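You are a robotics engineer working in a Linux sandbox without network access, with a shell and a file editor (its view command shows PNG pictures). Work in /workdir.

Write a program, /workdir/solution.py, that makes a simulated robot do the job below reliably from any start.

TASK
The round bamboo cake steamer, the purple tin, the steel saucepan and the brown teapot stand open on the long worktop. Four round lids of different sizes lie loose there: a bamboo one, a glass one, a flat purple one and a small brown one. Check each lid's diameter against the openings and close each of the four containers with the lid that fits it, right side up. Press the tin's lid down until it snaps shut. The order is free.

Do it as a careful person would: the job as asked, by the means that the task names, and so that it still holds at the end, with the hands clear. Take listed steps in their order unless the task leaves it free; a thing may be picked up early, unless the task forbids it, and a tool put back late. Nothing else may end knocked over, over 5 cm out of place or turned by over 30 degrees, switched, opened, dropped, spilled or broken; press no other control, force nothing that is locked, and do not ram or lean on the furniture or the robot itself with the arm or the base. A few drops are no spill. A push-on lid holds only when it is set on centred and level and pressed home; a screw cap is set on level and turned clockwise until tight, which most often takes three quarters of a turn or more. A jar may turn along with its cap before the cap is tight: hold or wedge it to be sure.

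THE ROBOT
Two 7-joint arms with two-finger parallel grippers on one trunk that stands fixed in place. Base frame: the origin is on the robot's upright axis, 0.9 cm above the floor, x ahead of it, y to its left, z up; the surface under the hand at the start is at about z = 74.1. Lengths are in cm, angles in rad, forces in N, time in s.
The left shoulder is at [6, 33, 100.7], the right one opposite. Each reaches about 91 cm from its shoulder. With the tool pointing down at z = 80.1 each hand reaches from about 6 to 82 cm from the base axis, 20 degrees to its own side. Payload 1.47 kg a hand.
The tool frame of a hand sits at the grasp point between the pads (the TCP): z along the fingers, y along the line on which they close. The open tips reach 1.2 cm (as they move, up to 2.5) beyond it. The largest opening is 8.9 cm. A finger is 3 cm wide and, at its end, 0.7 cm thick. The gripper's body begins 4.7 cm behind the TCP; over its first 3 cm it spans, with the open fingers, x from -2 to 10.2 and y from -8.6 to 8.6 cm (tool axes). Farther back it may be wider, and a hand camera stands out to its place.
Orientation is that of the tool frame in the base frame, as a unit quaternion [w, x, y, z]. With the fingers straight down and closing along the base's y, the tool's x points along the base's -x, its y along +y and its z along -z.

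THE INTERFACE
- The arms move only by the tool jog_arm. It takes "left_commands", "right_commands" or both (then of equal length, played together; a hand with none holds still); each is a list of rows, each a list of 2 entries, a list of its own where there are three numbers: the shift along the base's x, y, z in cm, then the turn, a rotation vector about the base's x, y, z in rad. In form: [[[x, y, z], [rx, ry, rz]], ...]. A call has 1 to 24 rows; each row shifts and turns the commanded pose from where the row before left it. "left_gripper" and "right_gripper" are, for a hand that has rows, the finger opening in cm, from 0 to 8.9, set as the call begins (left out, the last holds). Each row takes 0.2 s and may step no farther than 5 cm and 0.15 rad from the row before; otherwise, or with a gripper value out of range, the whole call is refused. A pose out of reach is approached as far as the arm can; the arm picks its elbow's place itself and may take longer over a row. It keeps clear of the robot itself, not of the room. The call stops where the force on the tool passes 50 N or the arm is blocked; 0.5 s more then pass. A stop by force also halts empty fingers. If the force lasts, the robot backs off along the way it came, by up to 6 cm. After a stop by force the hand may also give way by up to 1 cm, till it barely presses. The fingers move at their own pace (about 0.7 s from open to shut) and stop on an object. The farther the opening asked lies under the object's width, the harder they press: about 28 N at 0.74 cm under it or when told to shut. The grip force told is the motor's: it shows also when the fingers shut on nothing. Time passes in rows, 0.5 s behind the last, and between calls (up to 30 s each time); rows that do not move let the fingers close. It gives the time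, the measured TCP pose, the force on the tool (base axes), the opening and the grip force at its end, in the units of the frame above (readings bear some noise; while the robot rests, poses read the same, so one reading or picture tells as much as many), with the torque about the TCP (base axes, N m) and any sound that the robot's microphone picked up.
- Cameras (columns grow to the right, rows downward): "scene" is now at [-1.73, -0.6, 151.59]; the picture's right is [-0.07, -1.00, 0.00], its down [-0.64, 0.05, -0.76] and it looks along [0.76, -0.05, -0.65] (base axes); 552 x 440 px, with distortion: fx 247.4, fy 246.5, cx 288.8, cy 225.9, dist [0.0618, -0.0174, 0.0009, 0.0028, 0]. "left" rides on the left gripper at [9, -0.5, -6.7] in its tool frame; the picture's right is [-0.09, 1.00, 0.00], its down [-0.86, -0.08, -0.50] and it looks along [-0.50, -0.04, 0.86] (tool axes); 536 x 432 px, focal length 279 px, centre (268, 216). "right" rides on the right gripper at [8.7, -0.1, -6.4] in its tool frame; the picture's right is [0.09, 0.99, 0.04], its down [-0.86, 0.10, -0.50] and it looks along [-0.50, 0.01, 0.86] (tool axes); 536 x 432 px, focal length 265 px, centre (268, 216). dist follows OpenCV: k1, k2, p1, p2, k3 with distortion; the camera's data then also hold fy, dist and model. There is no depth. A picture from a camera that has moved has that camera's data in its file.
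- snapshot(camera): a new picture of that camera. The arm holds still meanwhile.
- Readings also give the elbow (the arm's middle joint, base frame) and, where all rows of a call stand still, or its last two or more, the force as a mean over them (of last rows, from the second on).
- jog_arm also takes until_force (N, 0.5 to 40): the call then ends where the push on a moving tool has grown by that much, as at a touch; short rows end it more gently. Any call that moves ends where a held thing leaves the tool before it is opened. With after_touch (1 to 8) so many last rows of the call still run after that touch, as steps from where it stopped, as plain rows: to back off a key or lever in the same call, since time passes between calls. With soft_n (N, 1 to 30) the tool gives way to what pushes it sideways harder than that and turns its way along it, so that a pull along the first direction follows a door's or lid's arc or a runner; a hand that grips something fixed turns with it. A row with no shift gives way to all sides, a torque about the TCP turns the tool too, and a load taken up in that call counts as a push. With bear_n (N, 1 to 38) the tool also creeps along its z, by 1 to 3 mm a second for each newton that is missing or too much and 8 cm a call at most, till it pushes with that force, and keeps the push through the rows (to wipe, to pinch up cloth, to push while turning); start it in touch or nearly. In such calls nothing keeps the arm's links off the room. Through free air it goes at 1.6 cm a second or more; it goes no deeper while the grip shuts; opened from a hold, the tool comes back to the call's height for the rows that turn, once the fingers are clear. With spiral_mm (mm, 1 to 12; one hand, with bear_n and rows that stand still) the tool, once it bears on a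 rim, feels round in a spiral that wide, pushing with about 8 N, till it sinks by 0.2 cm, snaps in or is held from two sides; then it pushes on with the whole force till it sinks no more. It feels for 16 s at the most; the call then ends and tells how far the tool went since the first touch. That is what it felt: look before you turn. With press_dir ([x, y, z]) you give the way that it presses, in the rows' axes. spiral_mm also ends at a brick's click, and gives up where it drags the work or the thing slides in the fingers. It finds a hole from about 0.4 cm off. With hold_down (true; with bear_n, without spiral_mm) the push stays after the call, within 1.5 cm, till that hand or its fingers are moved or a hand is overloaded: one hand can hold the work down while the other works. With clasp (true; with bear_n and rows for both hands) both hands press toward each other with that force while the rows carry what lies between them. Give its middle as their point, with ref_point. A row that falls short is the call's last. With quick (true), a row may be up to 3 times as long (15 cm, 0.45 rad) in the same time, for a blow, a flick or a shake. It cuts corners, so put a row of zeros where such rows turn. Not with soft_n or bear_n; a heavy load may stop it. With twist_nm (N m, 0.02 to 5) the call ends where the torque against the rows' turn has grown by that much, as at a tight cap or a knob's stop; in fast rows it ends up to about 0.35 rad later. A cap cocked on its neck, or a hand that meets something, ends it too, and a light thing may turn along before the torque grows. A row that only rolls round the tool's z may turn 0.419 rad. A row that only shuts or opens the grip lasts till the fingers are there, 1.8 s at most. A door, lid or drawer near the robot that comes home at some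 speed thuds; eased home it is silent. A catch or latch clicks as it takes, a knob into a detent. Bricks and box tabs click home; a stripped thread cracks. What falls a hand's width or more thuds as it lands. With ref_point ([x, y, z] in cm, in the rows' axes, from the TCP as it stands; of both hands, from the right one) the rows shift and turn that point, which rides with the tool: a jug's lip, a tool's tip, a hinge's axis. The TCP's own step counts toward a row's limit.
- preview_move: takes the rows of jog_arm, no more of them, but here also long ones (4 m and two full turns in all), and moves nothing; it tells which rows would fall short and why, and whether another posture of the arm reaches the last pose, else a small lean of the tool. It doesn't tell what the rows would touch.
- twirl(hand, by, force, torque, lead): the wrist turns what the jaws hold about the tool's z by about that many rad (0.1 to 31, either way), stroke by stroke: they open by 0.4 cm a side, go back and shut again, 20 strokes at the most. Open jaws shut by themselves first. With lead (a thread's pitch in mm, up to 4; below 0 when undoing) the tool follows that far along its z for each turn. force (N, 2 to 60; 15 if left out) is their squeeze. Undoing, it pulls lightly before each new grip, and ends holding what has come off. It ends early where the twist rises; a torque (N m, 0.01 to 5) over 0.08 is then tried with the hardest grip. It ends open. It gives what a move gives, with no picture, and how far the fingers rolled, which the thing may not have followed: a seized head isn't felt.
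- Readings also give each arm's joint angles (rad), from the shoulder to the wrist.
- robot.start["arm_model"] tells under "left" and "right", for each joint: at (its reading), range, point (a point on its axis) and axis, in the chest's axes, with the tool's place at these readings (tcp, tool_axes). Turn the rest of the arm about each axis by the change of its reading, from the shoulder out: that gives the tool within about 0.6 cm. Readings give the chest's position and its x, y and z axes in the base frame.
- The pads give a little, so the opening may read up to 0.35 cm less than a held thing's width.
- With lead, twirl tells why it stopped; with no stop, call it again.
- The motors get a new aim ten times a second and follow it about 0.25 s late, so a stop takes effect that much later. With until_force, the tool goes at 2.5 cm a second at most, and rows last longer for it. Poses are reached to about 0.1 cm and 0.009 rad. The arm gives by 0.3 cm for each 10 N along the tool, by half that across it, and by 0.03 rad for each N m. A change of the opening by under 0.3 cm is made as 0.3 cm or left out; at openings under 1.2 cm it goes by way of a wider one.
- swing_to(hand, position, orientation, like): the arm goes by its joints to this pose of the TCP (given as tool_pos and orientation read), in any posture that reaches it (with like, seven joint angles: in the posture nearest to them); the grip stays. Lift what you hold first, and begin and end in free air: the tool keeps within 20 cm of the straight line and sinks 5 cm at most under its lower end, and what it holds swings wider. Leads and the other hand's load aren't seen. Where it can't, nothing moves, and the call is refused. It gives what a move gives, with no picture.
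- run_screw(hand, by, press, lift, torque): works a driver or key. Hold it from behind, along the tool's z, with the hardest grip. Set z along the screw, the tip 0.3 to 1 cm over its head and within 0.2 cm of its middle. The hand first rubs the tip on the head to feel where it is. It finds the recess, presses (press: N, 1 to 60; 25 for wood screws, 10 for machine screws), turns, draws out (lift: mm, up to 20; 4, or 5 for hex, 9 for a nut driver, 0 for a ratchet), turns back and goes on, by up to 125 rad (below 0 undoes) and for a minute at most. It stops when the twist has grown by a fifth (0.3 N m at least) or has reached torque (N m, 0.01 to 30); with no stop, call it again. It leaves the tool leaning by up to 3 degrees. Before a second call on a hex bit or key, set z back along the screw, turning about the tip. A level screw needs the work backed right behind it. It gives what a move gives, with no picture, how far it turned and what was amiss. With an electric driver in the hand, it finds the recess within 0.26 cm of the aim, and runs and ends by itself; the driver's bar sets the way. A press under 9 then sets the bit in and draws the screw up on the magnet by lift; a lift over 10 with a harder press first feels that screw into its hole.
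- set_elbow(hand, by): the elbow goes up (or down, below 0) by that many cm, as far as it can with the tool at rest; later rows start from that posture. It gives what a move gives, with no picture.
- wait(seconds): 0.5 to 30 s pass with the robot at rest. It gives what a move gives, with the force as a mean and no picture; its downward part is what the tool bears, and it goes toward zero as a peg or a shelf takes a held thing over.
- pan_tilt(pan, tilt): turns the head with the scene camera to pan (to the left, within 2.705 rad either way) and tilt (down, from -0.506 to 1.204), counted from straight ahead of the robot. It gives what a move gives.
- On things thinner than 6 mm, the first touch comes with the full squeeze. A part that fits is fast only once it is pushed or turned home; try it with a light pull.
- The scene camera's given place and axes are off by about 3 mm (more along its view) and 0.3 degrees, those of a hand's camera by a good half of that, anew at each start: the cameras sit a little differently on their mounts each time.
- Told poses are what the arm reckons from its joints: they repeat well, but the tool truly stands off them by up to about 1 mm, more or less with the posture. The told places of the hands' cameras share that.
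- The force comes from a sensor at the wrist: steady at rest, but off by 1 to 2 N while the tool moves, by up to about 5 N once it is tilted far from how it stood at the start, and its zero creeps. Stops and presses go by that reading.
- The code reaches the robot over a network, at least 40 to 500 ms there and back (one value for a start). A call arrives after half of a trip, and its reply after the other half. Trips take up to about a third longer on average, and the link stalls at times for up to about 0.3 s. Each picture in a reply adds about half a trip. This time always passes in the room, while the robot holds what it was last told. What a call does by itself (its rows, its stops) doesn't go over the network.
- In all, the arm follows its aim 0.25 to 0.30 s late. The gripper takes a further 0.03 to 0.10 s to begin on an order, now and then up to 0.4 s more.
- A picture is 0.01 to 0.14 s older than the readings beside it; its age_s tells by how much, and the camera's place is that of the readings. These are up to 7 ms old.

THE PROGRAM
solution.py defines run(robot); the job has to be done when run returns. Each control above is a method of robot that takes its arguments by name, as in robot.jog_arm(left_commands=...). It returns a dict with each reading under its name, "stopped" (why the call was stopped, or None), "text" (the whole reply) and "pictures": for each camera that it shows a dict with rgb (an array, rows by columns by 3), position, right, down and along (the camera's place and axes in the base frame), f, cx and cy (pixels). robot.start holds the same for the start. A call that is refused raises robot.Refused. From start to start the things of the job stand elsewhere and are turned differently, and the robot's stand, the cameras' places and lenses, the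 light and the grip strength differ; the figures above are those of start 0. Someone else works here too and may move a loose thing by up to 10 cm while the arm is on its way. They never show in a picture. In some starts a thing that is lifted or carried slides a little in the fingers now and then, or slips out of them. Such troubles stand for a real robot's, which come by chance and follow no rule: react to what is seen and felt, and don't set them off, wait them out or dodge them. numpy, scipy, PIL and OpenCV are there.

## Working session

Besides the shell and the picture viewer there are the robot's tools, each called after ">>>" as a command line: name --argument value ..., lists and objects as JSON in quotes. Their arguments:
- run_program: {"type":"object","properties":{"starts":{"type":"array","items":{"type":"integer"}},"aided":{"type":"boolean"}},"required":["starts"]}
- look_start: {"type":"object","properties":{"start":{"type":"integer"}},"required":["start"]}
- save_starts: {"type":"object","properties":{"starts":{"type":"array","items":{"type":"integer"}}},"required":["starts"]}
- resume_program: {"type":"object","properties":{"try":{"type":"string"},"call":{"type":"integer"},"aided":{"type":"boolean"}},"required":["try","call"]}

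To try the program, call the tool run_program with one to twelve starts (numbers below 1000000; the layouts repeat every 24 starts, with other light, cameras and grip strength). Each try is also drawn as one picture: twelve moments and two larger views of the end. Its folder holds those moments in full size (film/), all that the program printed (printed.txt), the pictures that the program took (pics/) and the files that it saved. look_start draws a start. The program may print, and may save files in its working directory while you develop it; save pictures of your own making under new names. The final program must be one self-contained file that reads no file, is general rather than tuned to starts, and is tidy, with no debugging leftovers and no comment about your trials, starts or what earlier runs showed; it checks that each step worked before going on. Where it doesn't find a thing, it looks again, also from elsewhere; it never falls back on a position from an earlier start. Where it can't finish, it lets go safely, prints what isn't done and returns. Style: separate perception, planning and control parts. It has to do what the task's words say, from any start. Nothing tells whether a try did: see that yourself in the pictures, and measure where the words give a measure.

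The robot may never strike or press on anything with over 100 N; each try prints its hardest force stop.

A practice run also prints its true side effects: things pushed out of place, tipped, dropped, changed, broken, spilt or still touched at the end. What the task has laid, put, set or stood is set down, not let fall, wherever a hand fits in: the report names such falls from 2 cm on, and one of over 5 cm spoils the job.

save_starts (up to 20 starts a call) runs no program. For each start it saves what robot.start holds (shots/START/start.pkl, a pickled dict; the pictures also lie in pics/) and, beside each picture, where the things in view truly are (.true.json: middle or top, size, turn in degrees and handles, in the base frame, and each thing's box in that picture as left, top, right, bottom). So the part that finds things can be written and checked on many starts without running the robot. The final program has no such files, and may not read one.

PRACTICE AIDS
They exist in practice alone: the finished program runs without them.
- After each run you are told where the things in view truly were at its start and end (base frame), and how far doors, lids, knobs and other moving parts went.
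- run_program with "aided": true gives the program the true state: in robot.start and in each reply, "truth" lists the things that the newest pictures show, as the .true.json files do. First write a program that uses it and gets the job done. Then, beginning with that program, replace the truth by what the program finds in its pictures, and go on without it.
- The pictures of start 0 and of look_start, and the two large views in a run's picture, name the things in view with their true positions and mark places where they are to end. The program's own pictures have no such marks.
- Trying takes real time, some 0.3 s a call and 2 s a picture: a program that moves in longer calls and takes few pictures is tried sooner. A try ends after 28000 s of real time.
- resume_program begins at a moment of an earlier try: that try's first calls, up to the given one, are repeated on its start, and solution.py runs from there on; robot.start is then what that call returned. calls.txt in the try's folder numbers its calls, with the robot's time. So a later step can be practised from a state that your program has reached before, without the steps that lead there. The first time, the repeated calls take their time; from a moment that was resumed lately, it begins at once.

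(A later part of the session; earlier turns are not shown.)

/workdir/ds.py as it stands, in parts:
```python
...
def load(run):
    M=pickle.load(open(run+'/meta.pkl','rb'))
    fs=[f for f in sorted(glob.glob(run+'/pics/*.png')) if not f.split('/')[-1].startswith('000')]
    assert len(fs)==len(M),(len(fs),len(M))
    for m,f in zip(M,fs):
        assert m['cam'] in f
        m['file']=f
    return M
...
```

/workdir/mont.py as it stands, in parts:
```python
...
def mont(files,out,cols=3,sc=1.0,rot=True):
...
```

```bash
cd /workdir; cat src/aided.py; cat ds.py; cat tru.py; cat mont.py; cat fk.py
```

```text
import pickle
SH={'left':np.array([6,33,100.7]),'right':np.array([6,-33,100.7])}
def stretch(h,p):
    z=p.axes[:,2]; d=p.position-24.7*z-SH[h]; a=d@z; return np.hypot(a,np.linalg.norm(d-a*z)-7.6)
def within(h,p):
    while stretch(h,p)>63.8: p=p.shifted(-0.5*level(p.position-SH[h])/level_distance(p.position,SH[h]))
    return p
def run(robot):
    try: go(robot)
    finally: pickle.dump(META,open('meta.pkl','wb')); LOG.close()
META=[]; LOG=open('log.txt','w')
def log(*a): print(*a,file=LOG,flush=True)
def go(robot):
    np.set_printoptions(precision=2,suppress=True)
    A=Arms(robot); T={t['name']:t for t in robot.start['truth']}
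    held=[None]
    oj=robot.jog_arm
    def jog(**k):
        r=oj(**k)
        if r.get('heard') or (r['stopped'] and 'as was asked' not in r['stopped']) or 'leant' in r['text'] or 'out of reach' in r['text']: log('   !!',r['time_s'],r.get('heard'),r['stopped'],[l for l in r['text'].split('\n') if 'leant' in l or 'reach' in l])
        return r
    class RR:
        jog_arm=staticmethod(jog); Refused=robot.Refused
    A.robot=RR
    def snap(c,tag):
        r=robot.snapshot(camera=c)
        for t in r['truth']:
            o=T.get(t['name'])
            if o and t['name']!=held[0] and np.linalg.norm(np.array(o['centre'])-t['centre'])>0.25: log('   MOVED',A.state['time_s'],tag,t['name'],o['centre'],t['centre'],t['tilt'],o['yaw'],t['yaw'])
            T[t['name']]=t
        META.append(dict(cam=c,tag=tag,truth=dict(T),state={k:v for k,v in A.state.items() if k not in('pictures','truth')}))
    def C(n):
        t=T[n]; c=np.array(t['centre'],float); c[2]=t['foot_top_z'][0]
        if n=='saucepan':
            d=level(np.array(t['handles'][0])-c); c=c-8.3*d/np.linalg.norm(d)
        if n=='teapot': c=c+0.4*heading(t['yaw']*DEG)
        return c
    A.turn_cameras_ahead(); rng=np.random.default_rng(int(robot.start['pictures']['left']['f']*10))
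    def carry(d):
        mid=lambda:(A.pose('left').position+A.pose('right').position)/2
        goal=mid()+d
        for k in range(4):
            d=goal-mid()
            try: return A.clasp(d,int(np.linalg.norm(d)/0.8)+1)
            except FellShort: log('   SHORT',A.pose('left').position-A.pose('right').position)
    for i,(x,y,z) in enumerate([(42,30,112),(62,17,112)]):
        A.move({h:Pose(np.array([x,SIDE[h]*y,z]),0,30*DEG) for h in HANDS},opening=8.9)
        for c in ('left','right')+(('scene',) if i==0 else ()): snap(c,'survey')
    zt=C('tin lid')[2]
    park={h:Pose(np.array([42,SIDE[h]*38,108.]),0,30*DEG) for h in HANDS}
    CAM=np.array([8.8,0,-6.7])
    def look(h,c,yaw,zc,tag,back=1):
        p=within(h,Pose(np.zeros(3),yaw,30*DEG).placing(CAM,level(c)-back*heading(yaw)+zc*UP))
        A.move({h:p},opening=8.9); snap(h,tag)
    for h,lid,box,top,zc,w,back,other in [('left','steamer lid','bamboo steamer',7.1,3.4,4,0.6,'right'),('right','saucepan lid','saucepan',9,3.9,6.5,0.5,'left'),('right','teapot lid','teapot',11,1.4,4,0.3,'left')]:
        d=C(box)-SH[h]; yp=np.arctan2(d[1],d[0])
        d=C(lid)-SH[h]; yg=np.arctan2(d[1],d[0])
        if lid=='steamer lid': yg=(T[lid]['yaw']*DEG-yg+np.pi/2)%np.pi-np.pi/2+yg
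        tipc=C('teapot')-12.3*heading(T['teapot']['yaw']*DEG)
        if lid=='saucepan lid' and level_distance(tipc,C(lid))<11: yg=-45*DEG
        A.move({other:park[other]})
        look(h,C(box),yp,zt+35,'box '+box)
        look(h,C(lid),yg,zt+33,'high '+lid)
        for k in range(3):
            c=C(lid)
            g=Pose(np.zeros(3),yg,30*DEG).placing(lowest_tip(2),c+zc*UP-back*heading(yg))
            A.move({h:g.shifted(8*UP)}); snap(h,'near '+lid)
            if level_distance(c,C(lid))>0.3: continue
            A.move({h:g.shifted(2.5*UP)},opening=w); snap(h,'near2 '+lid)
            if level_distance(c,C(lid))<0.3: break
            A.shift({h:8*UP})
        t=A.move({h:g},stride=0.3,until_force=3)
        log(lid,'touch',t,'corner z',A.pose(h).to_base(lowest_tip(w))[2]-zt,np.round(A.state[h+'_joint angles'],2))
        if t: A.shift({h:0.25*UP})
        f0=A.force(h); A.set_opening(h,0); held[0]=lid; snap(h,'shut '+lid); g=A.pose(h)
        def rel(tag):
            snap(h,tag+' '+lid); t=T[lid]; p=A.pose(h); log('  ',tag,A.state['time_s'],'rel',Rotation.from_euler('z',-p.yaw).apply(np.array(t['centre'])-p.position),'tilt',t['tilt'],'w',A.opening(h),'F',A.force(h))
        if lid=='saucepan lid' and level_distance(tipc,c)<11.5:
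            u=level(c-C('teapot')); u/=np.linalg.norm(u); s=0
            while level_distance(tipc,c+s*u)<11.5: s+=0.25
            A.shift({h:0.6*UP},0.6); A.shift({h:s*u+0.35*s*UP},1)
        else: A.shift({h:3*UP},1)
        rel('lift')
        hi=g.position[2]+20
        A.move({h:A.pose(h).at_height(hi)},3); rel('up')
        inhand=A.pose(h).to_tool(np.array(T[lid]['centre']))
        over=Pose(np.zeros(3),yp,30*DEG).placing(inhand,C(box)).at_height(hi)
        sd=-SIDE[h]
        off={'steamer lid':(12,15),'saucepan lid':(10,13),'teapot lid':(11,0)}[lid]
        A.move({h:within(h,over.shifted(-off[0]*heading(yp)+sd*off[1]*heading(yp+np.pi/2)))},3,0.1); rel('ahead')
        inhand=A.pose(h).to_tool(np.array(T[lid]['centre']))
        over=Pose(np.zeros(3),yp,30*DEG).placing(inhand,C(box)).at_height(hi)
        d=C(box)-SH[other]; wy=np.arctan2(d[1],d[0])-SIDE[other]*25*DEG
        A.move({other:Pose(np.zeros(3),wy,68*DEG).placing(CAM,C(box)-34*heading(wy)+39*UP)},opening=8.9); snap(other,'wahead '+lid)
        A.move({h:over},3)
        A.move({h:over.at_height(g.position[2]+top+2.5)},3); rel('low'); snap(other,'wlow '+lid)
        OFF=rng.choice([0.25,0.4,0.6])*heading(rng.uniform(0,6.28)); log('   OFF',OFF,np.linalg.norm(OFF))
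        A.shift({h:level(C(box)-C(lid))+OFF})
        t=A.shift({h:-4.5*UP},0.2,until_force=4); rel('seat'); snap(other,'wseat '+lid)
        log('   seat',t,'rise',A.pose(h).position[2]-g.position[2],'off',C(lid)-C(box))
        A.set_opening(h,w); A.move({h:A.pose(h).shifted(8*UP)},opening=8.9); snap(h,'done '+lid); snap(other,'wdone '+lid); held[0]=None
        log('   DONE',C(lid)-C(box),T[lid]['tilt'])
        A.move({h:A.pose(h).at_height(zt+24).shifted(-10*heading(yp))}); snap(h,'done2 '+lid)
    lid,box='tin lid','purple milk powder tin'
    def form(c,gap): return {h:Pose(np.zeros(3),-SIDE[h]*12*DEG,45*DEG,-SIDE[h]*20*DEG).placing([-1.5,0.7*SIDE[h],tip_length(0)],c+[0,SIDE[h]*(6.4+gap),0]) for h in HANDS}
    def both(tag):
        for h in HANDS: snap(h,tag+' '+lid)
        m=(A.pose('left').position+A.pose('right').position)/2
        log('  ',tag,A.state['time_s'],'rel',np.array(T[lid]['centre'])-m,'tilt',T[lid]['tilt'],'span',A.pose('left').position-A.pose('right').position,A.force('left'),A.force('right'))
    log(lid)
    A.move(form(C(box)+[-9,0,24],0),opening=0); both('box')
    A.move(form(C(lid)+22*UP,1.5))
    for k in range(3):
        c=C(lid); A.move(form(c+5*UP,1.2)); both('near')
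        if level_distance(c,C(lid))<0.3: break
    A.move(form(c+1.4*UP,1.2))
    for h in HANDS:
        A.shift({h:-2*UP},0.15,until_force=3); A.shift({h:0.25*UP})
    both('down')
    A.shift({h:np.array([0,-SIDE[h]*0.9,0]) for h in HANDS},0.3); held[0]=lid
    A.clasp([0,0,0],6); both('shut'); carry(23*UP); both('up')
    carry(level(C(box)-C(lid))-[9,0,0]); both('ahead'); snap('scene','sahead '+lid)
    carry(level(C(box)-C(lid))); both('over')
    carry(level(C(box)-C(lid))-3.5*UP); both('low'); snap('scene','slow '+lid)
    OFF=rng.choice([0.15,0.25,0.4])*heading(rng.uniform(0,6.28)); log('   OFF',OFF,np.linalg.norm(OFF))
    A.clasp(level(C(box)-C(lid))+OFF-1.5*UP,3)
    t=A.clasp([0,0,-3.6],24,until_force=4); both('seat'); log('   seat',t,C(lid)-C(box),T[lid]['tilt'])
    A.shift({h:np.array([0,SIDE[h]*1.5,0]) for h in HANDS},0.3); both('free'); log('   DONE',C(lid)-C(box),T[lid]['tilt'])
    A.shift({h:np.array([-5,SIDE[h]*6,8]) for h in HANDS})
    h='left' if C(box)[1]>0 else 'right'; o='left' if h=='right' else 'right'
    A.move({o:park[o]})
    d=C(box)-SH[h]; yp=np.arctan2(d[1],d[0])
    for tl in range(10,60,3):
        p=Pose(np.zeros(3),yp,tl*DEG).placing(lowest_tip(0),C(box)+22*UP)
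        if stretch(h,p)<63.5: break
    A.move({h:p}); snap(h,'press '+lid); A.shift({h:-3*UP}); A.shift({h:-3*UP},0.25,until_force=3)
    z0=A.pose(h).position.copy()
    for k in range(14):
        f=A.force(h)
        A.jog({h:[[(np.array([f[0],f[1],0])*0.02-0.4*UP).tolist(),[0,0,0]],STILL,STILL]})
        log('   press',tl,A.force(h),A.pose(h).position-z0,A.state.get('heard'))
        if A.heard('snap') or A.force(h)[2]>42: break
    A.move({h:A.pose(h).shifted(2*UP)},0.5); log('   off',A.force(h),A.pose(h).position-z0); A.move({h:within(h,A.pose(h).shifted(6*UP))}); snap(h,'done '+lid); log('   DONE',C(lid)-C(box),T[lid]['tilt'])
    A.move({h:Pose(np.array([62,SIDE[h]*17,112]),0,30*DEG) for h in HANDS},opening=8.9)
    for c in HANDS: snap(c,'final')
import pickle,glob,json,cv2,numpy as np
def load(run):
    M=pickle.load(open(run+'/meta.pkl','rb'))
    fs=[f for f in sorted(glob.glob(run+'/pics/*.png')) if not f.split('/')[-1].startswith('000')]
    assert len(fs)==len(M),(len(fs),len(M))
    for m,f in zip(M,fs):
        assert m['cam'] in f
        m['file']=f
    return M
def pic(m):
    f=m if isinstance(m,str) else m['file']
    p=json.load(open(f[:-4]+'.json'))
    p={k:(np.array(v) if isinstance(v,list) else v) for k,v in p.items()}
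    p['rgb']=cv2.imread(f)[:,:,::-1].copy()
    return p
NAMES=['steamer lid','bamboo steamer','saucepan lid','saucepan','teapot lid','teapot','tin lid','purple milk powder tin']
def C(T,n):
    t=T[n]; c=np.array(t['centre'],float); c[2]=(t['foot_top_z'][0]+t['foot_top_z'][1]+t['centre'][2])/3-t['size'][2]/2 if t['tilt']==0 else t['centre'][2]-t['size'][2]/2
    if n=='saucepan':
        d=np.array(t['handles'][0])-c; d[2]=0; c=c-8.3*d/np.linalg.norm(d)
    if n=='teapot': a=np.radians(t['yaw']); c=c+0.4*np.array([np.cos(a),np.sin(a),0])
    return c
import json,glob
def truth(s):
    d={}
    for c in ['scene','left','right']:
        for t in json.load(open(f'shots/{s}/pics/000_{c}.true.json'))['things']:
            d[t['name']]=t
    return d
if __name__=='__main__':
    names=set()
    for s in range(24): names|=set(truth(s))
    for n in sorted(names):
        print(n)
        for s in range(24):
            t=truth(s).get(n)
            if t: print(' ',s,t['centre'],t['size'],t['yaw'],t['tilt'],t['foot_top_z'],t.get('handles',''), {k:v for k,v in t.items() if k not in('name','centre','size','yaw','tilt','foot_top_z','handles','box')} or '')
import sys,cv2,numpy as np
def mont(files,out,cols=3,sc=1.0,rot=True):
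    ims=[]
    for f in files:
        im=cv2.imread(f) if isinstance(f,str) else f
        if rot and isinstance(f,str) and ('_left' in f or '_right' in f): im=cv2.rotate(im,cv2.ROTATE_180)
        if sc!=1: im=cv2.resize(im,None,fx=sc,fy=sc,interpolation=cv2.INTER_CUBIC if sc>1 else cv2.INTER_AREA)
        im=np.ascontiguousarray(im)
        if isinstance(f,str): cv2.putText(im,f.split('/')[-1][:-4],(5,18),0,0.55,(0,0,255),1)
        ims.append(im)
    H=max(i.shape[0] for i in ims);W=max(i.shape[1] for i in ims)
    ims=[cv2.copyMakeBorder(i,0,H-i.shape[0],0,W-i.shape[1],cv2.BORDER_CONSTANT) for i in ims]
    cols=min(cols,len(ims))
    while len(ims)%cols: ims.append(np.zeros_like(ims[0]))
    cv2.imwrite(out,np.vstack([np.hstack(ims[i:i+cols]) for i in range(0,len(ims),cols)]))
if __name__=='__main__':
    mont(sys.argv[4:],sys.argv[1],int(sys.argv[2]),float(sys.argv[3]))
import pickle,numpy as np
from scipy.spatial.transform import Rotation as Rot
M=pickle.load(open('shots/0/start.pkl','rb'))['arm_model']
def fk(h,q):
    m=M[h]; P=np.array(m['point']+[m['tcp']],float); A=np.array(m['axis'],float); T=np.array(m['tool_axes'],float)
    for i in range(7):
        R=Rot.from_rotvec(A[i]*(q[i]-m['at'][i])).as_matrix()
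        P[i+1:]=(P[i+1:]-P[i])@R.T+P[i]; A[i+1:]=A[i+1:]@R.T; T=T@R.T
    return P+[0,0,100.71],A,T
if __name__=='__main__':
    np.set_printoptions(precision=1,suppress=True)
    for q in ([0.73, 0.35, -0.21, 2.37, 0.31, -0.09, -0.12],[0.9, 0.92, -0.39, 1.45, 0.5, 0.33, -0.13]):
        print(fk('right',q)[0].tolist().__repr__()[:0],fk('right',q)[0][2:])
```

```bash
cd /workdir; python -c "
import ds
for r in ['runs/011_start4']:
    M=ds.load(r)
    for i,m in enumerate(M): print(i,m['cam'],m['tag'],m['file'].split('/')[-1],end=' | ')
"
python -c "
import ds
from mont import mont
fs=[]
for r in ['runs/011_start4','runs/011_start7']:
    M=ds.load(r)
    fs+= [r+'/pics/000_scene.png']+[m['file'] for m in M if m['tag']=='survey']
mont(fs,'v/a.png',3,1,False)
"; cat runs/011_start4/pics/000_scene.json
```

```text
0 left survey 004_left.png | 1 right survey 005_right.png | 2 scene survey 006_scene.png | 3 left survey 008_left.png | 4 right survey 009_right.png | 5 left box bamboo steamer 013_left.png | 6 left high steamer lid 015_left.png | 7 left near steamer lid 018_left.png | 8 left near2 steamer lid 020_left.png | 9 left shut steamer lid 025_left.png | 10 left lift steamer lid 027_left.png | 11 left up steamer lid 030_left.png | 12 left ahead steamer lid 032_left.png | 13 right wahead steamer lid 035_right.png | 14 left low steamer lid 038_left.png | 15 right wlow steamer lid 039_right.png | 16 left seat steamer lid 044_left.png | 17 right wseat steamer lid 045_right.png | 18 left done steamer lid 048_left.png | 19 right wdone steamer lid 049_right.png | 20 left done2 steamer lid 052_left.png | 21 right box saucepan 056_right.png | 22 right high saucepan lid 058_right.png | 23 right near saucepan lid 061_right.png | 24 right near2 saucepan lid 063_right.png | 25 right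 shut saucepan lid 067_right.png | 26 right lift saucepan lid 070_right.png | 27 right up saucepan lid 073_right.png | 28 right ahead saucepan lid 075_right.png | 29 left wahead saucepan lid 078_left.png | 30 right low saucepan lid 081_right.png | 31 left wlow saucepan lid 083_left.png | 32 right seat saucepan lid 086_right.png | 33 left wseat saucepan lid 088_left.png | 34 right done saucepan lid 091_right.png | 35 left wdone saucepan lid 092_left.png | 36 right done2 saucepan lid 095_right.png | 37 right box teapot 099_right.png | 38 right high teapot lid 101_right.png | 39 right near teapot lid 103_right.png | 40 right near2 teapot lid 106_right.png | 41 right shut teapot lid 111_right.png | 42 right lift teapot lid 113_right.png | 43 right up teapot lid 115_right.png | 44 right ahead teapot lid 118_right.png | 45 left wahead teapot lid 120_left.png | 46 right low teapot lid 124_right.png | 47 left wlow teapot lid 125_left.png | 48 right seat teapot lid 128_right.png | 49 left wseat teapot lid 129_left.png | 50 right done teapot lid 133_right.png | 51 left wdone teapot lid 134_left.png | 52 right done2 teapot lid 136_right.png | 53 left box tin lid 138_left.png | 54 right box tin lid 139_right.png | 55 left near tin lid 143_left.png | 56 right near tin lid 144_right.png | 57 left down tin lid 151_left.png | 58 right down tin lid 152_right.png | 59 left shut tin lid 155_left.png | 60 right shut tin lid 156_right.png | 61 left up tin lid 160_left.png | 62 right up tin lid 161_right.png | 63 left ahead tin lid 164_left.png | 64 right ahead tin lid 165_right.png | 65 scene sahead tin lid 167_scene.png | 66 left over tin lid 169_left.png | 67 right over tin lid 170_right.png | 68 left low tin lid 172_left.png | 69 right low tin lid 173_right.png | 70 scene slow tin lid 174_scene.png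 | 71 left seat tin lid 177_left.png | 72 right seat tin lid 178_right.png | 73 left free tin lid 180_left.png | 74 right free tin lid 181_right.png | 75 right press tin lid 186_right.png | {"position": [-1.78, -0.56, 151.49], "right": [-0.066, -0.9978, 0.0], "down": [-0.6537, 0.0432, -0.7556], "along": [0.7539, -0.0499, -0.6551], "f": 261.1, "cx": 281.7, "cy": 231.8, "fy": 261.3, "dist": [0.0676, -0.0157, -0.0015, -0.0005, 0], "model": "radial", "age_s": 0.034}
```

View /workdir/v/a.png

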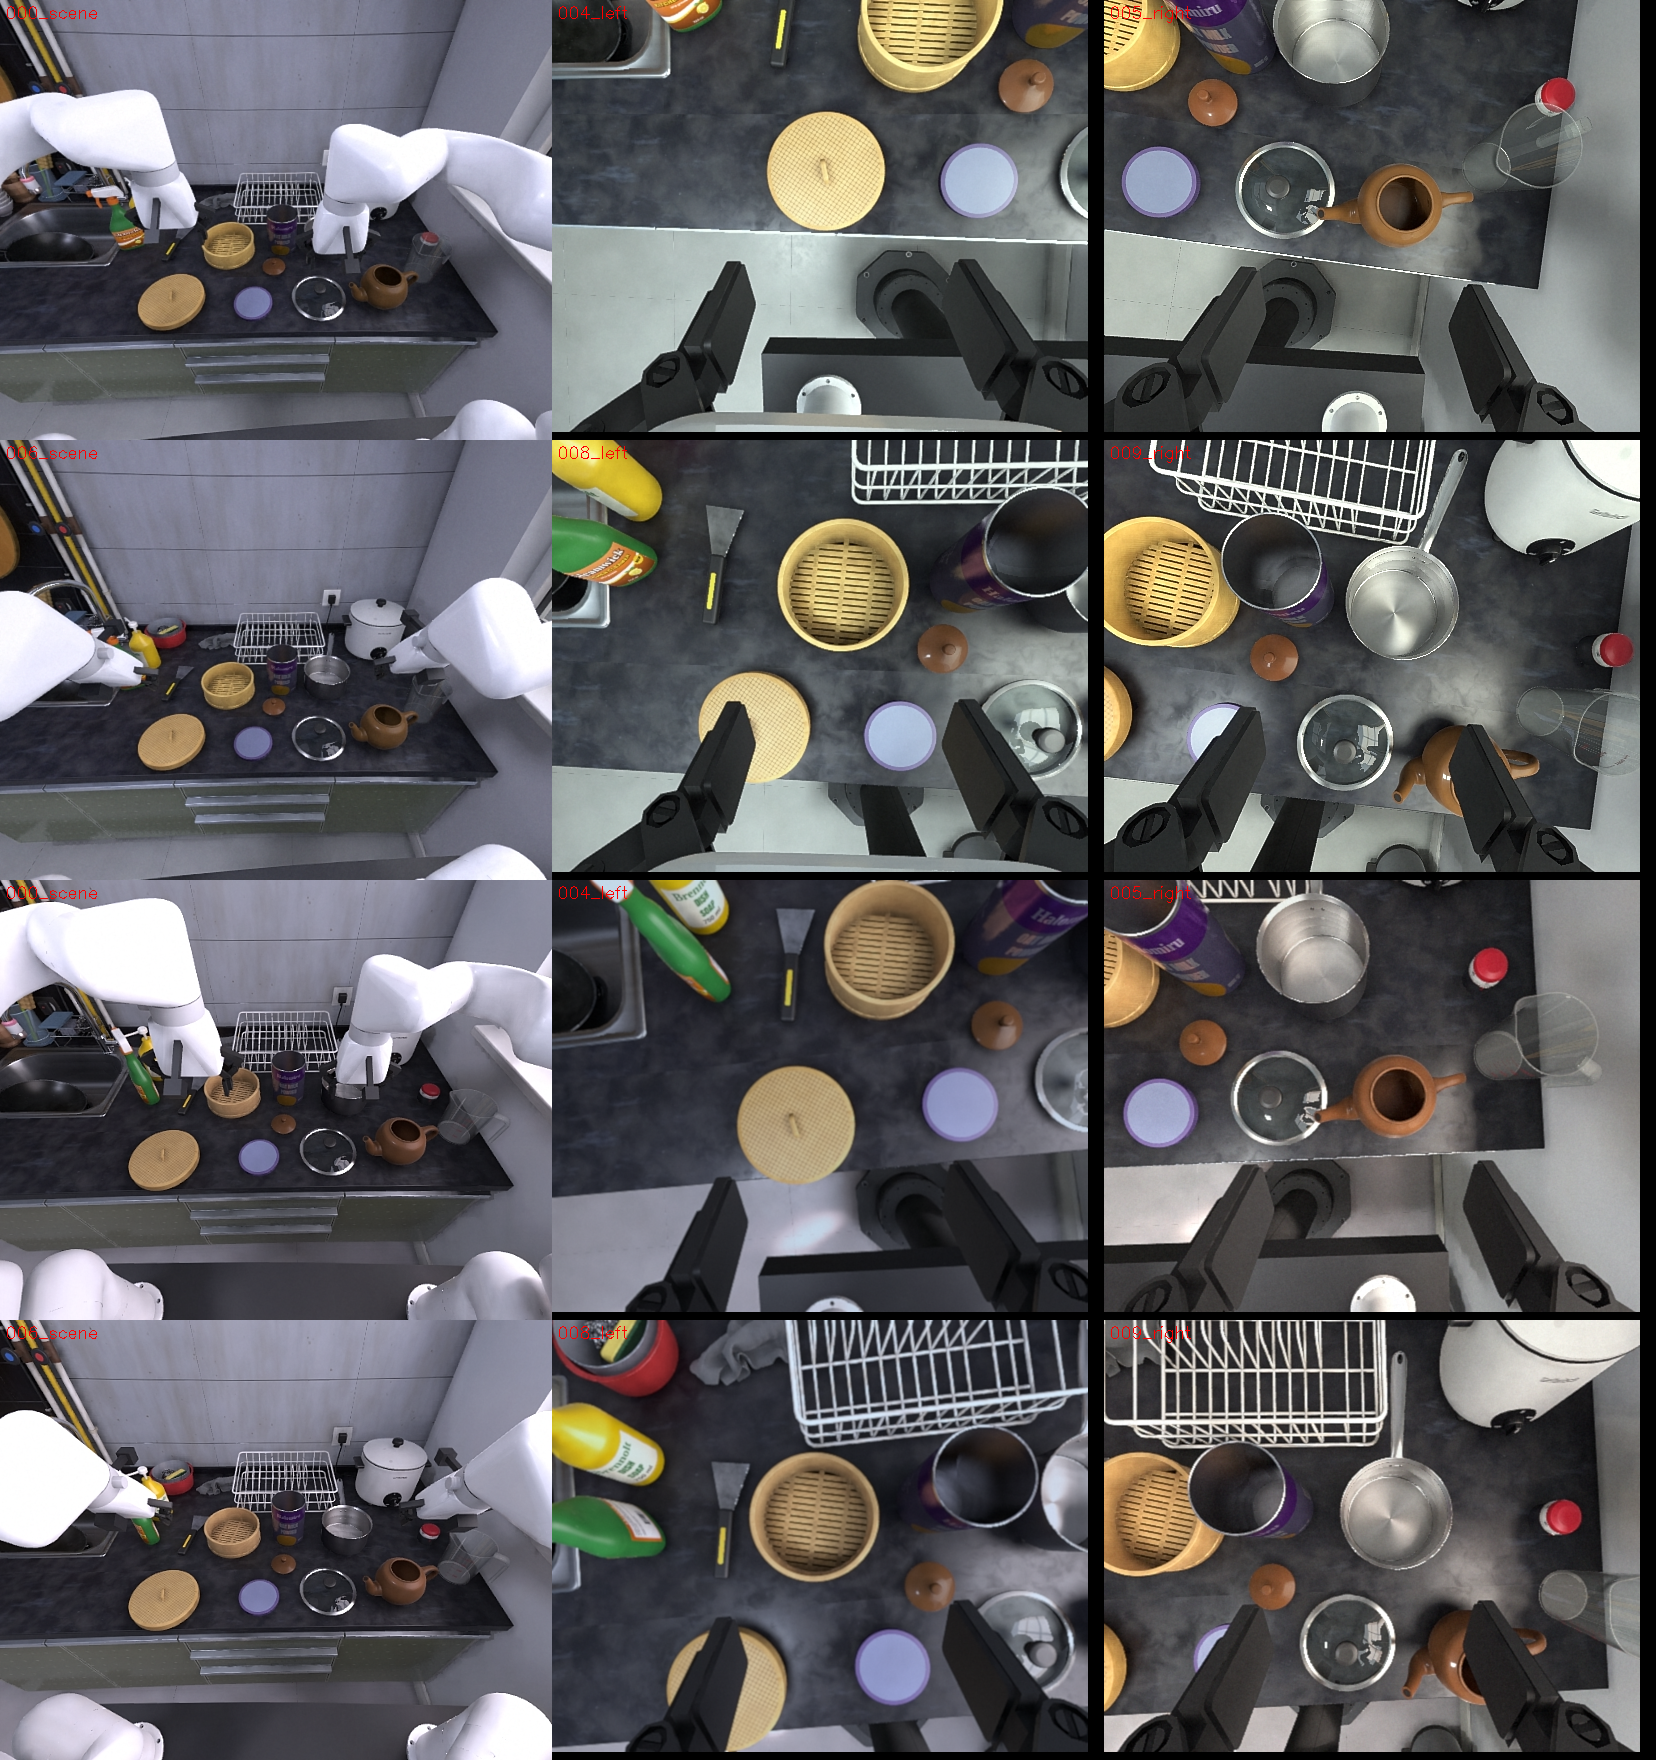

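```bash
cd /workdir; python -c "
import ds
from mont import mont
M=ds.load('runs/011_start4')
mont([M[i]['file'] for i in [5,7,8,12,14,15,18,20,21,23,24,28,30,31,34,36,37,39,40,44,46,47,50,52]],'v/a.png',4,0.75,False)
mont([M[i]['file'] for i in [53,54,55,56,59,60,63,64,66,67,68,69,73,74,75,70]],'v/b.png',4,0.75,False)
"
```

```text
(no output)
```

View /workdir/v/a.png

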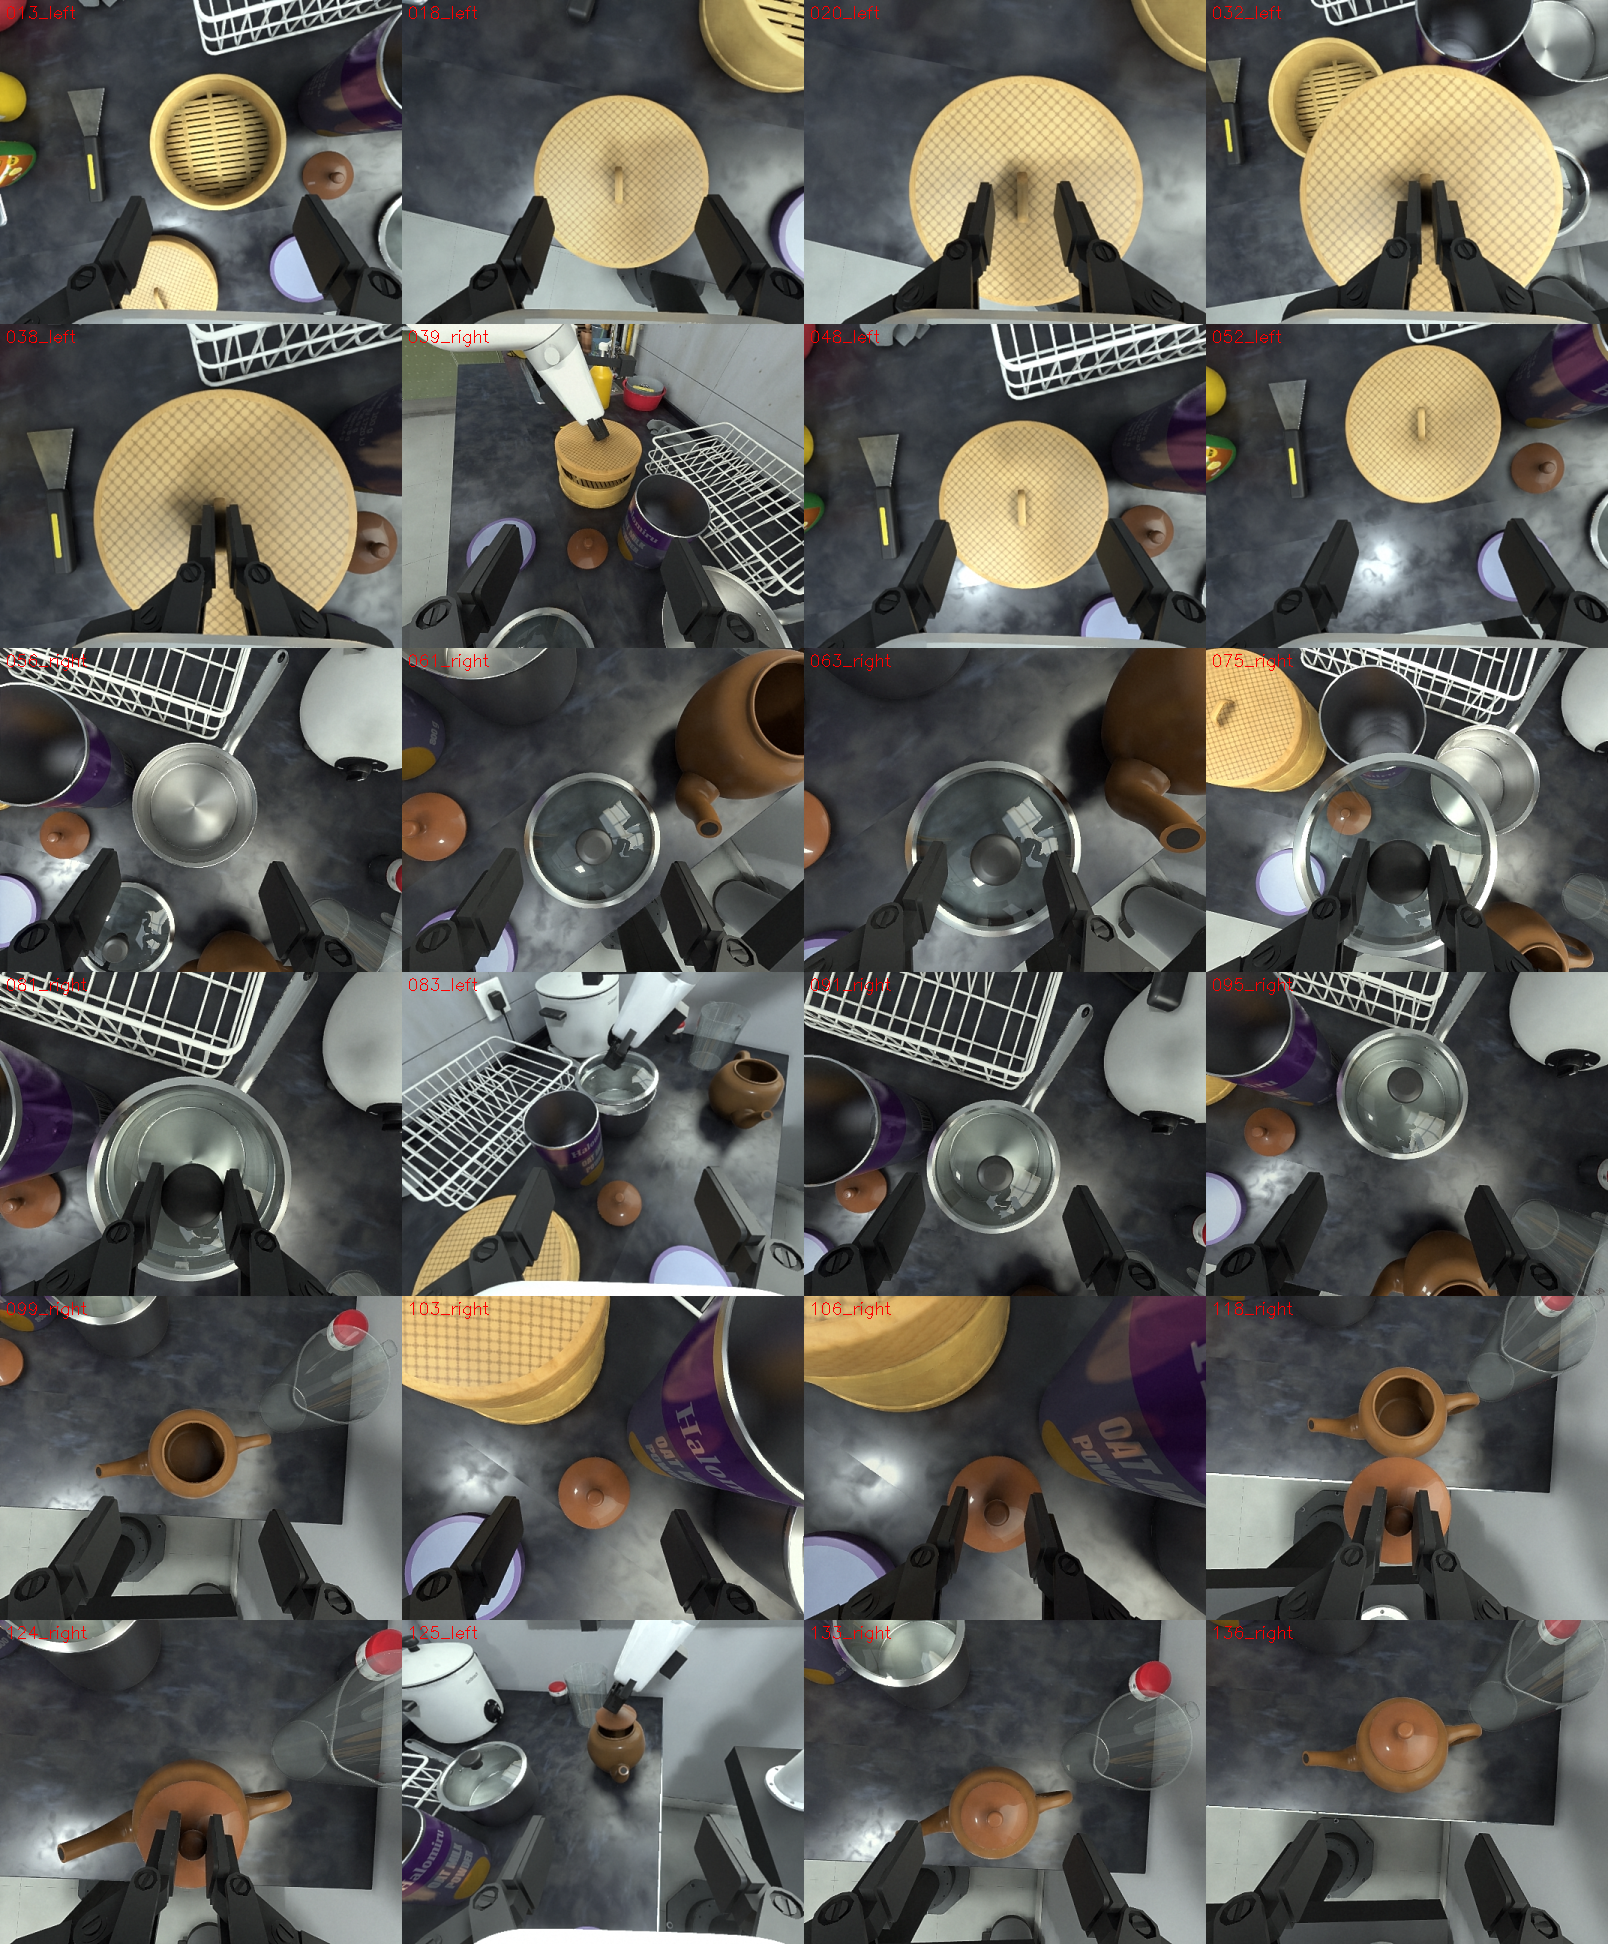

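View /workdir/v/b.png

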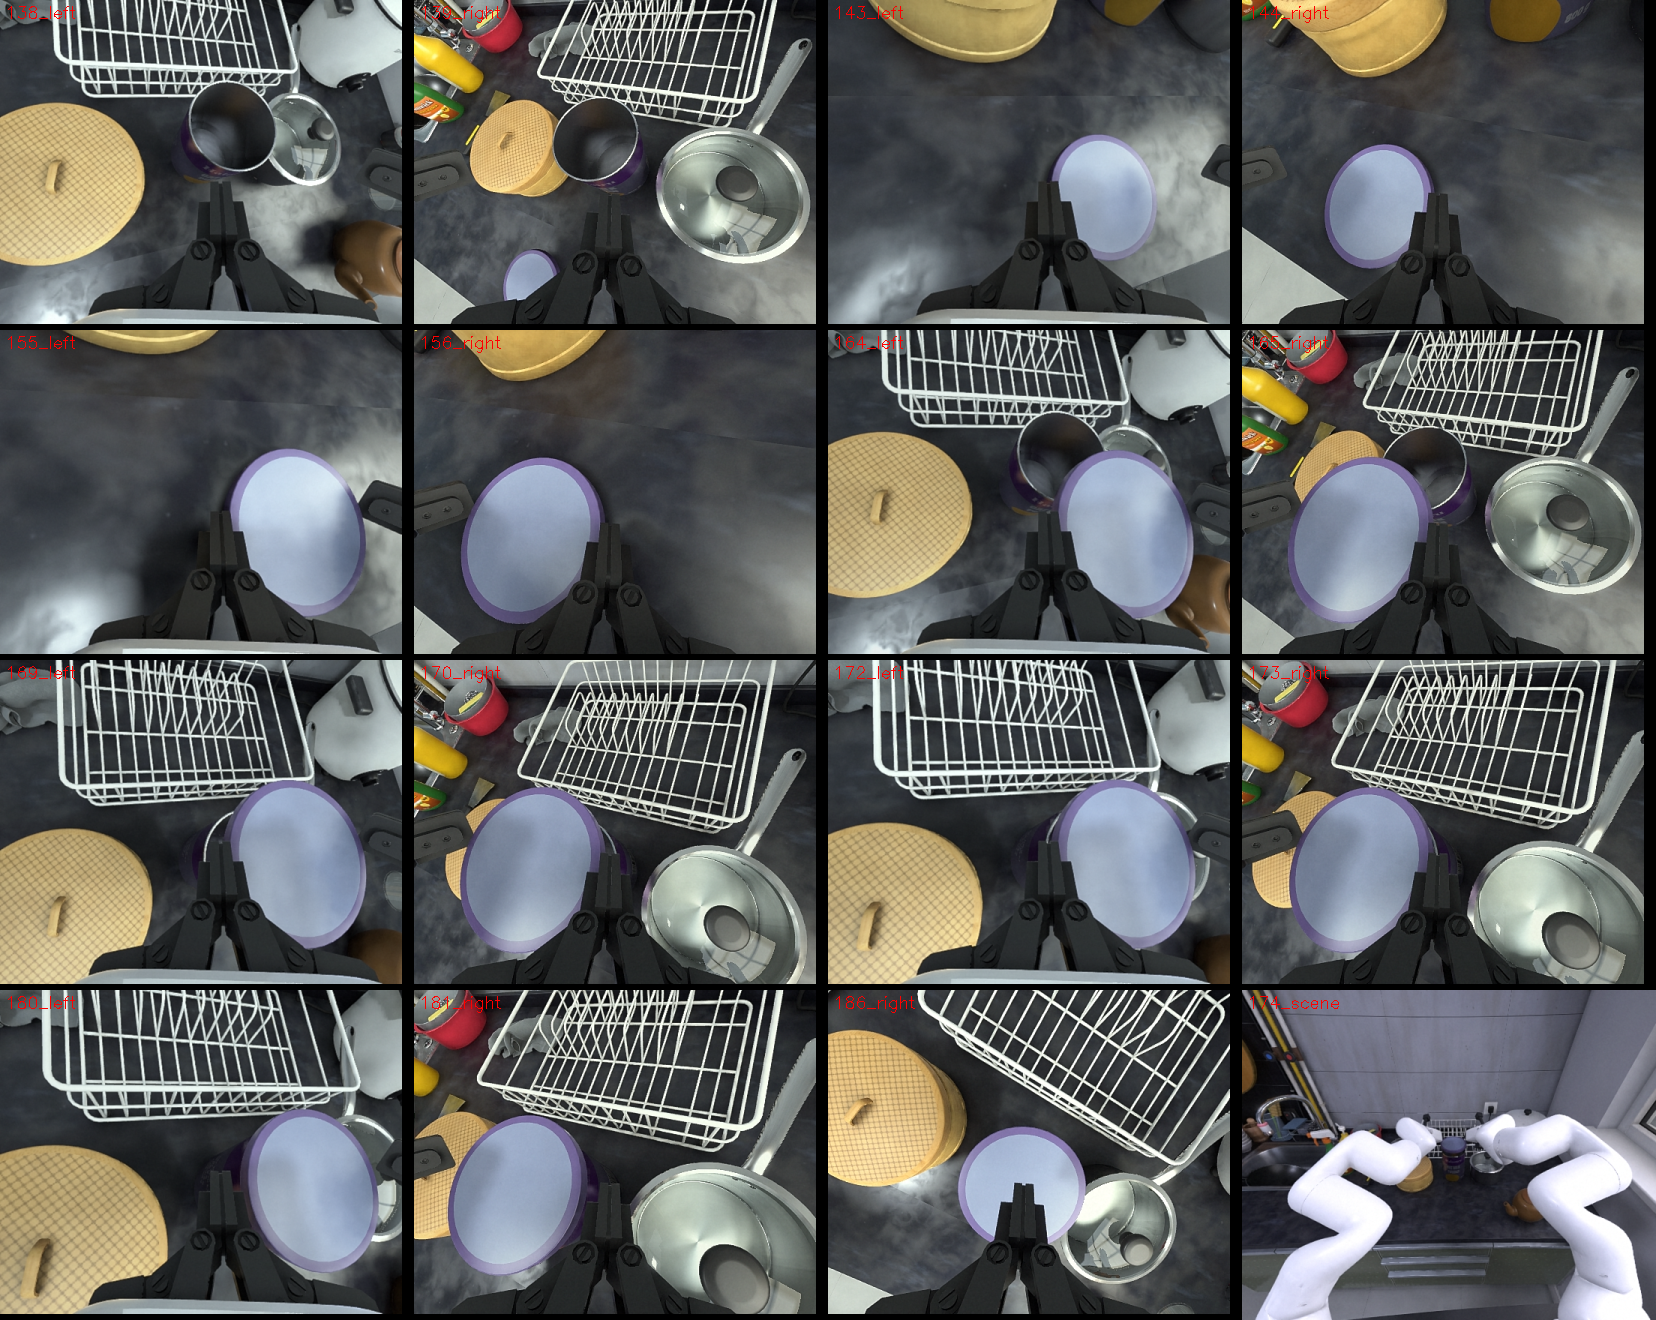

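```bash
cd /workdir; grep -H "MOVED\|!!" runs/009_*/log.txt runs/009_*/printed.txt runs/011_*/log.txt 2>/dev/null | sed 's/runs\///; s/\/log.txt//; s/\/printed.txt//' | cut -c1-190 | grep -v "snap" | head -70; sed -n 1,40p runs/011_start5/log.txt | cut -c1-170
```

```text
009_start0:   MOVED 188.5 done tin lid purple milk powder tin [82.3, 6.1, 82.5] [82.6, 6.0, 82.5] 0 -175.0 -175.0
009_start1:   MOVED 57.6 near2 saucepan lid saucepan lid [46.4, -17.8, 77.3] [51.3, -22.6, 77.3] 0 -95.0 -94.0
009_start1:   !! 152.2 None None ["left hand out of reach, approached as far as the arm can: row 9 (row 9: the arm can't take that pose from this posture; short by 1.2 cm and 0.0 rad)"]
009_start2:   MOVED 59.4 near saucepan lid teapot [57.5, -23.0, 81.4] [55.9, -28.2, 81.4] 0 -79.0 -83.0
009_start2:   MOVED 61.0 near2 saucepan lid teapot [55.9, -28.2, 81.4] [55.6, -28.9, 81.4] 0 -83.0 -83.0
009_start2:   !! 153.0 None None ["left hand out of reach, approached as far as the arm can: row 7 (row 7: the arm can't take that pose from this posture; short by 0.8 cm and 0.0 rad)"]
009_start3:   MOVED 178.8 low tin lid purple milk powder tin [75.7, 8.7, 82.9] [69.1, 8.3, 82.9] 0 94.0 93.0
009_start3:   MOVED 224.9 done tin lid purple milk powder tin [69.1, 8.3, 82.9] [69.5, 8.4, 82.9] 0 93.0 96.0
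011_start10:   MOVED 21.5 near2 steamer lid steamer lid [54.2, 35.5, 76.6] [58.4, 31.7, 76.6] 0 123.0 123.0
011_start10:   !! 183.9 None None ["right hand out of reach, approached as far as the arm can: row 2 (row 2: the arm can't take that pose from this posture; short by 0.7 cm and 0.0 rad)"]
011_start10:   !! 184.8 None None ["right hand out of reach, approached as far as the arm can: row 1 (row 1: the arm can't take that pose from this posture; short by 0.6 cm and 0.0 rad)"]
011_start10:   !! 196.7 None None ['right hand out of reach, approached as far as the arm can: row 12 (row 12: the arm is stretched; short by 0.6 cm and 0.0 rad)']
011_start10:   !! 197.7 None None ['right hand out of reach, approached as far as the arm can: row 1 (row 1: the arm is stretched; short by 0.1 cm and 0.0 rad)']
011_start10:   !! 216.9 None None ['right hand out of reach, approached as far as the arm can: row 3 (row 3: the arm is stretched; short by 3.3 cm and 0.105 rad)']
011_start11:   MOVED 20.5 near2 steamer lid steamer lid [53.7, 34.4, 77.9] [57.9, 38.6, 77.9] 0 130.0 130.0
011_start11:   MOVED 23.2 near steamer lid steamer lid [57.9, 38.6, 77.9] [60.0, 40.8, 77.9] 0 130.0 130.0
011_start26:   !! 96.3 None stopped in row 4 (right hand): the arm was blocked (forearm on something outside); the commanded pose is now the measured one ['the right forearm leant on somethi
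011_start4:   !! 234.4 None stopped in row 3 (right hand): the arm was blocked; the commanded pose is now the measured one []
011_start5:   !! 31.7 None stopped in row 3 (left hand): the held thing left the tool; the commanded pose is now the measured one []
011_start6:   !! 107.8 None stopped in row 1 (right hand): the held thing left the tool; the commanded pose is now the measured one []
011_start7:   !! 34.6 None stopped in row 3 (left hand): the held thing left the tool; the commanded pose is now the measured one []
011_start9:   !! 238.4 None stopped in row 3 (left hand): the arm was blocked; the commanded pose is now the measured one []
steamer lid touch True corner z 3.9910428871991854 [ 0.01  0.22 -0.11  2.26  0.74  0.87 -2.23]
   !! 31.7 None stopped in row 3 (left hand): the held thing left the tool; the commanded pose is now the measured one []
```

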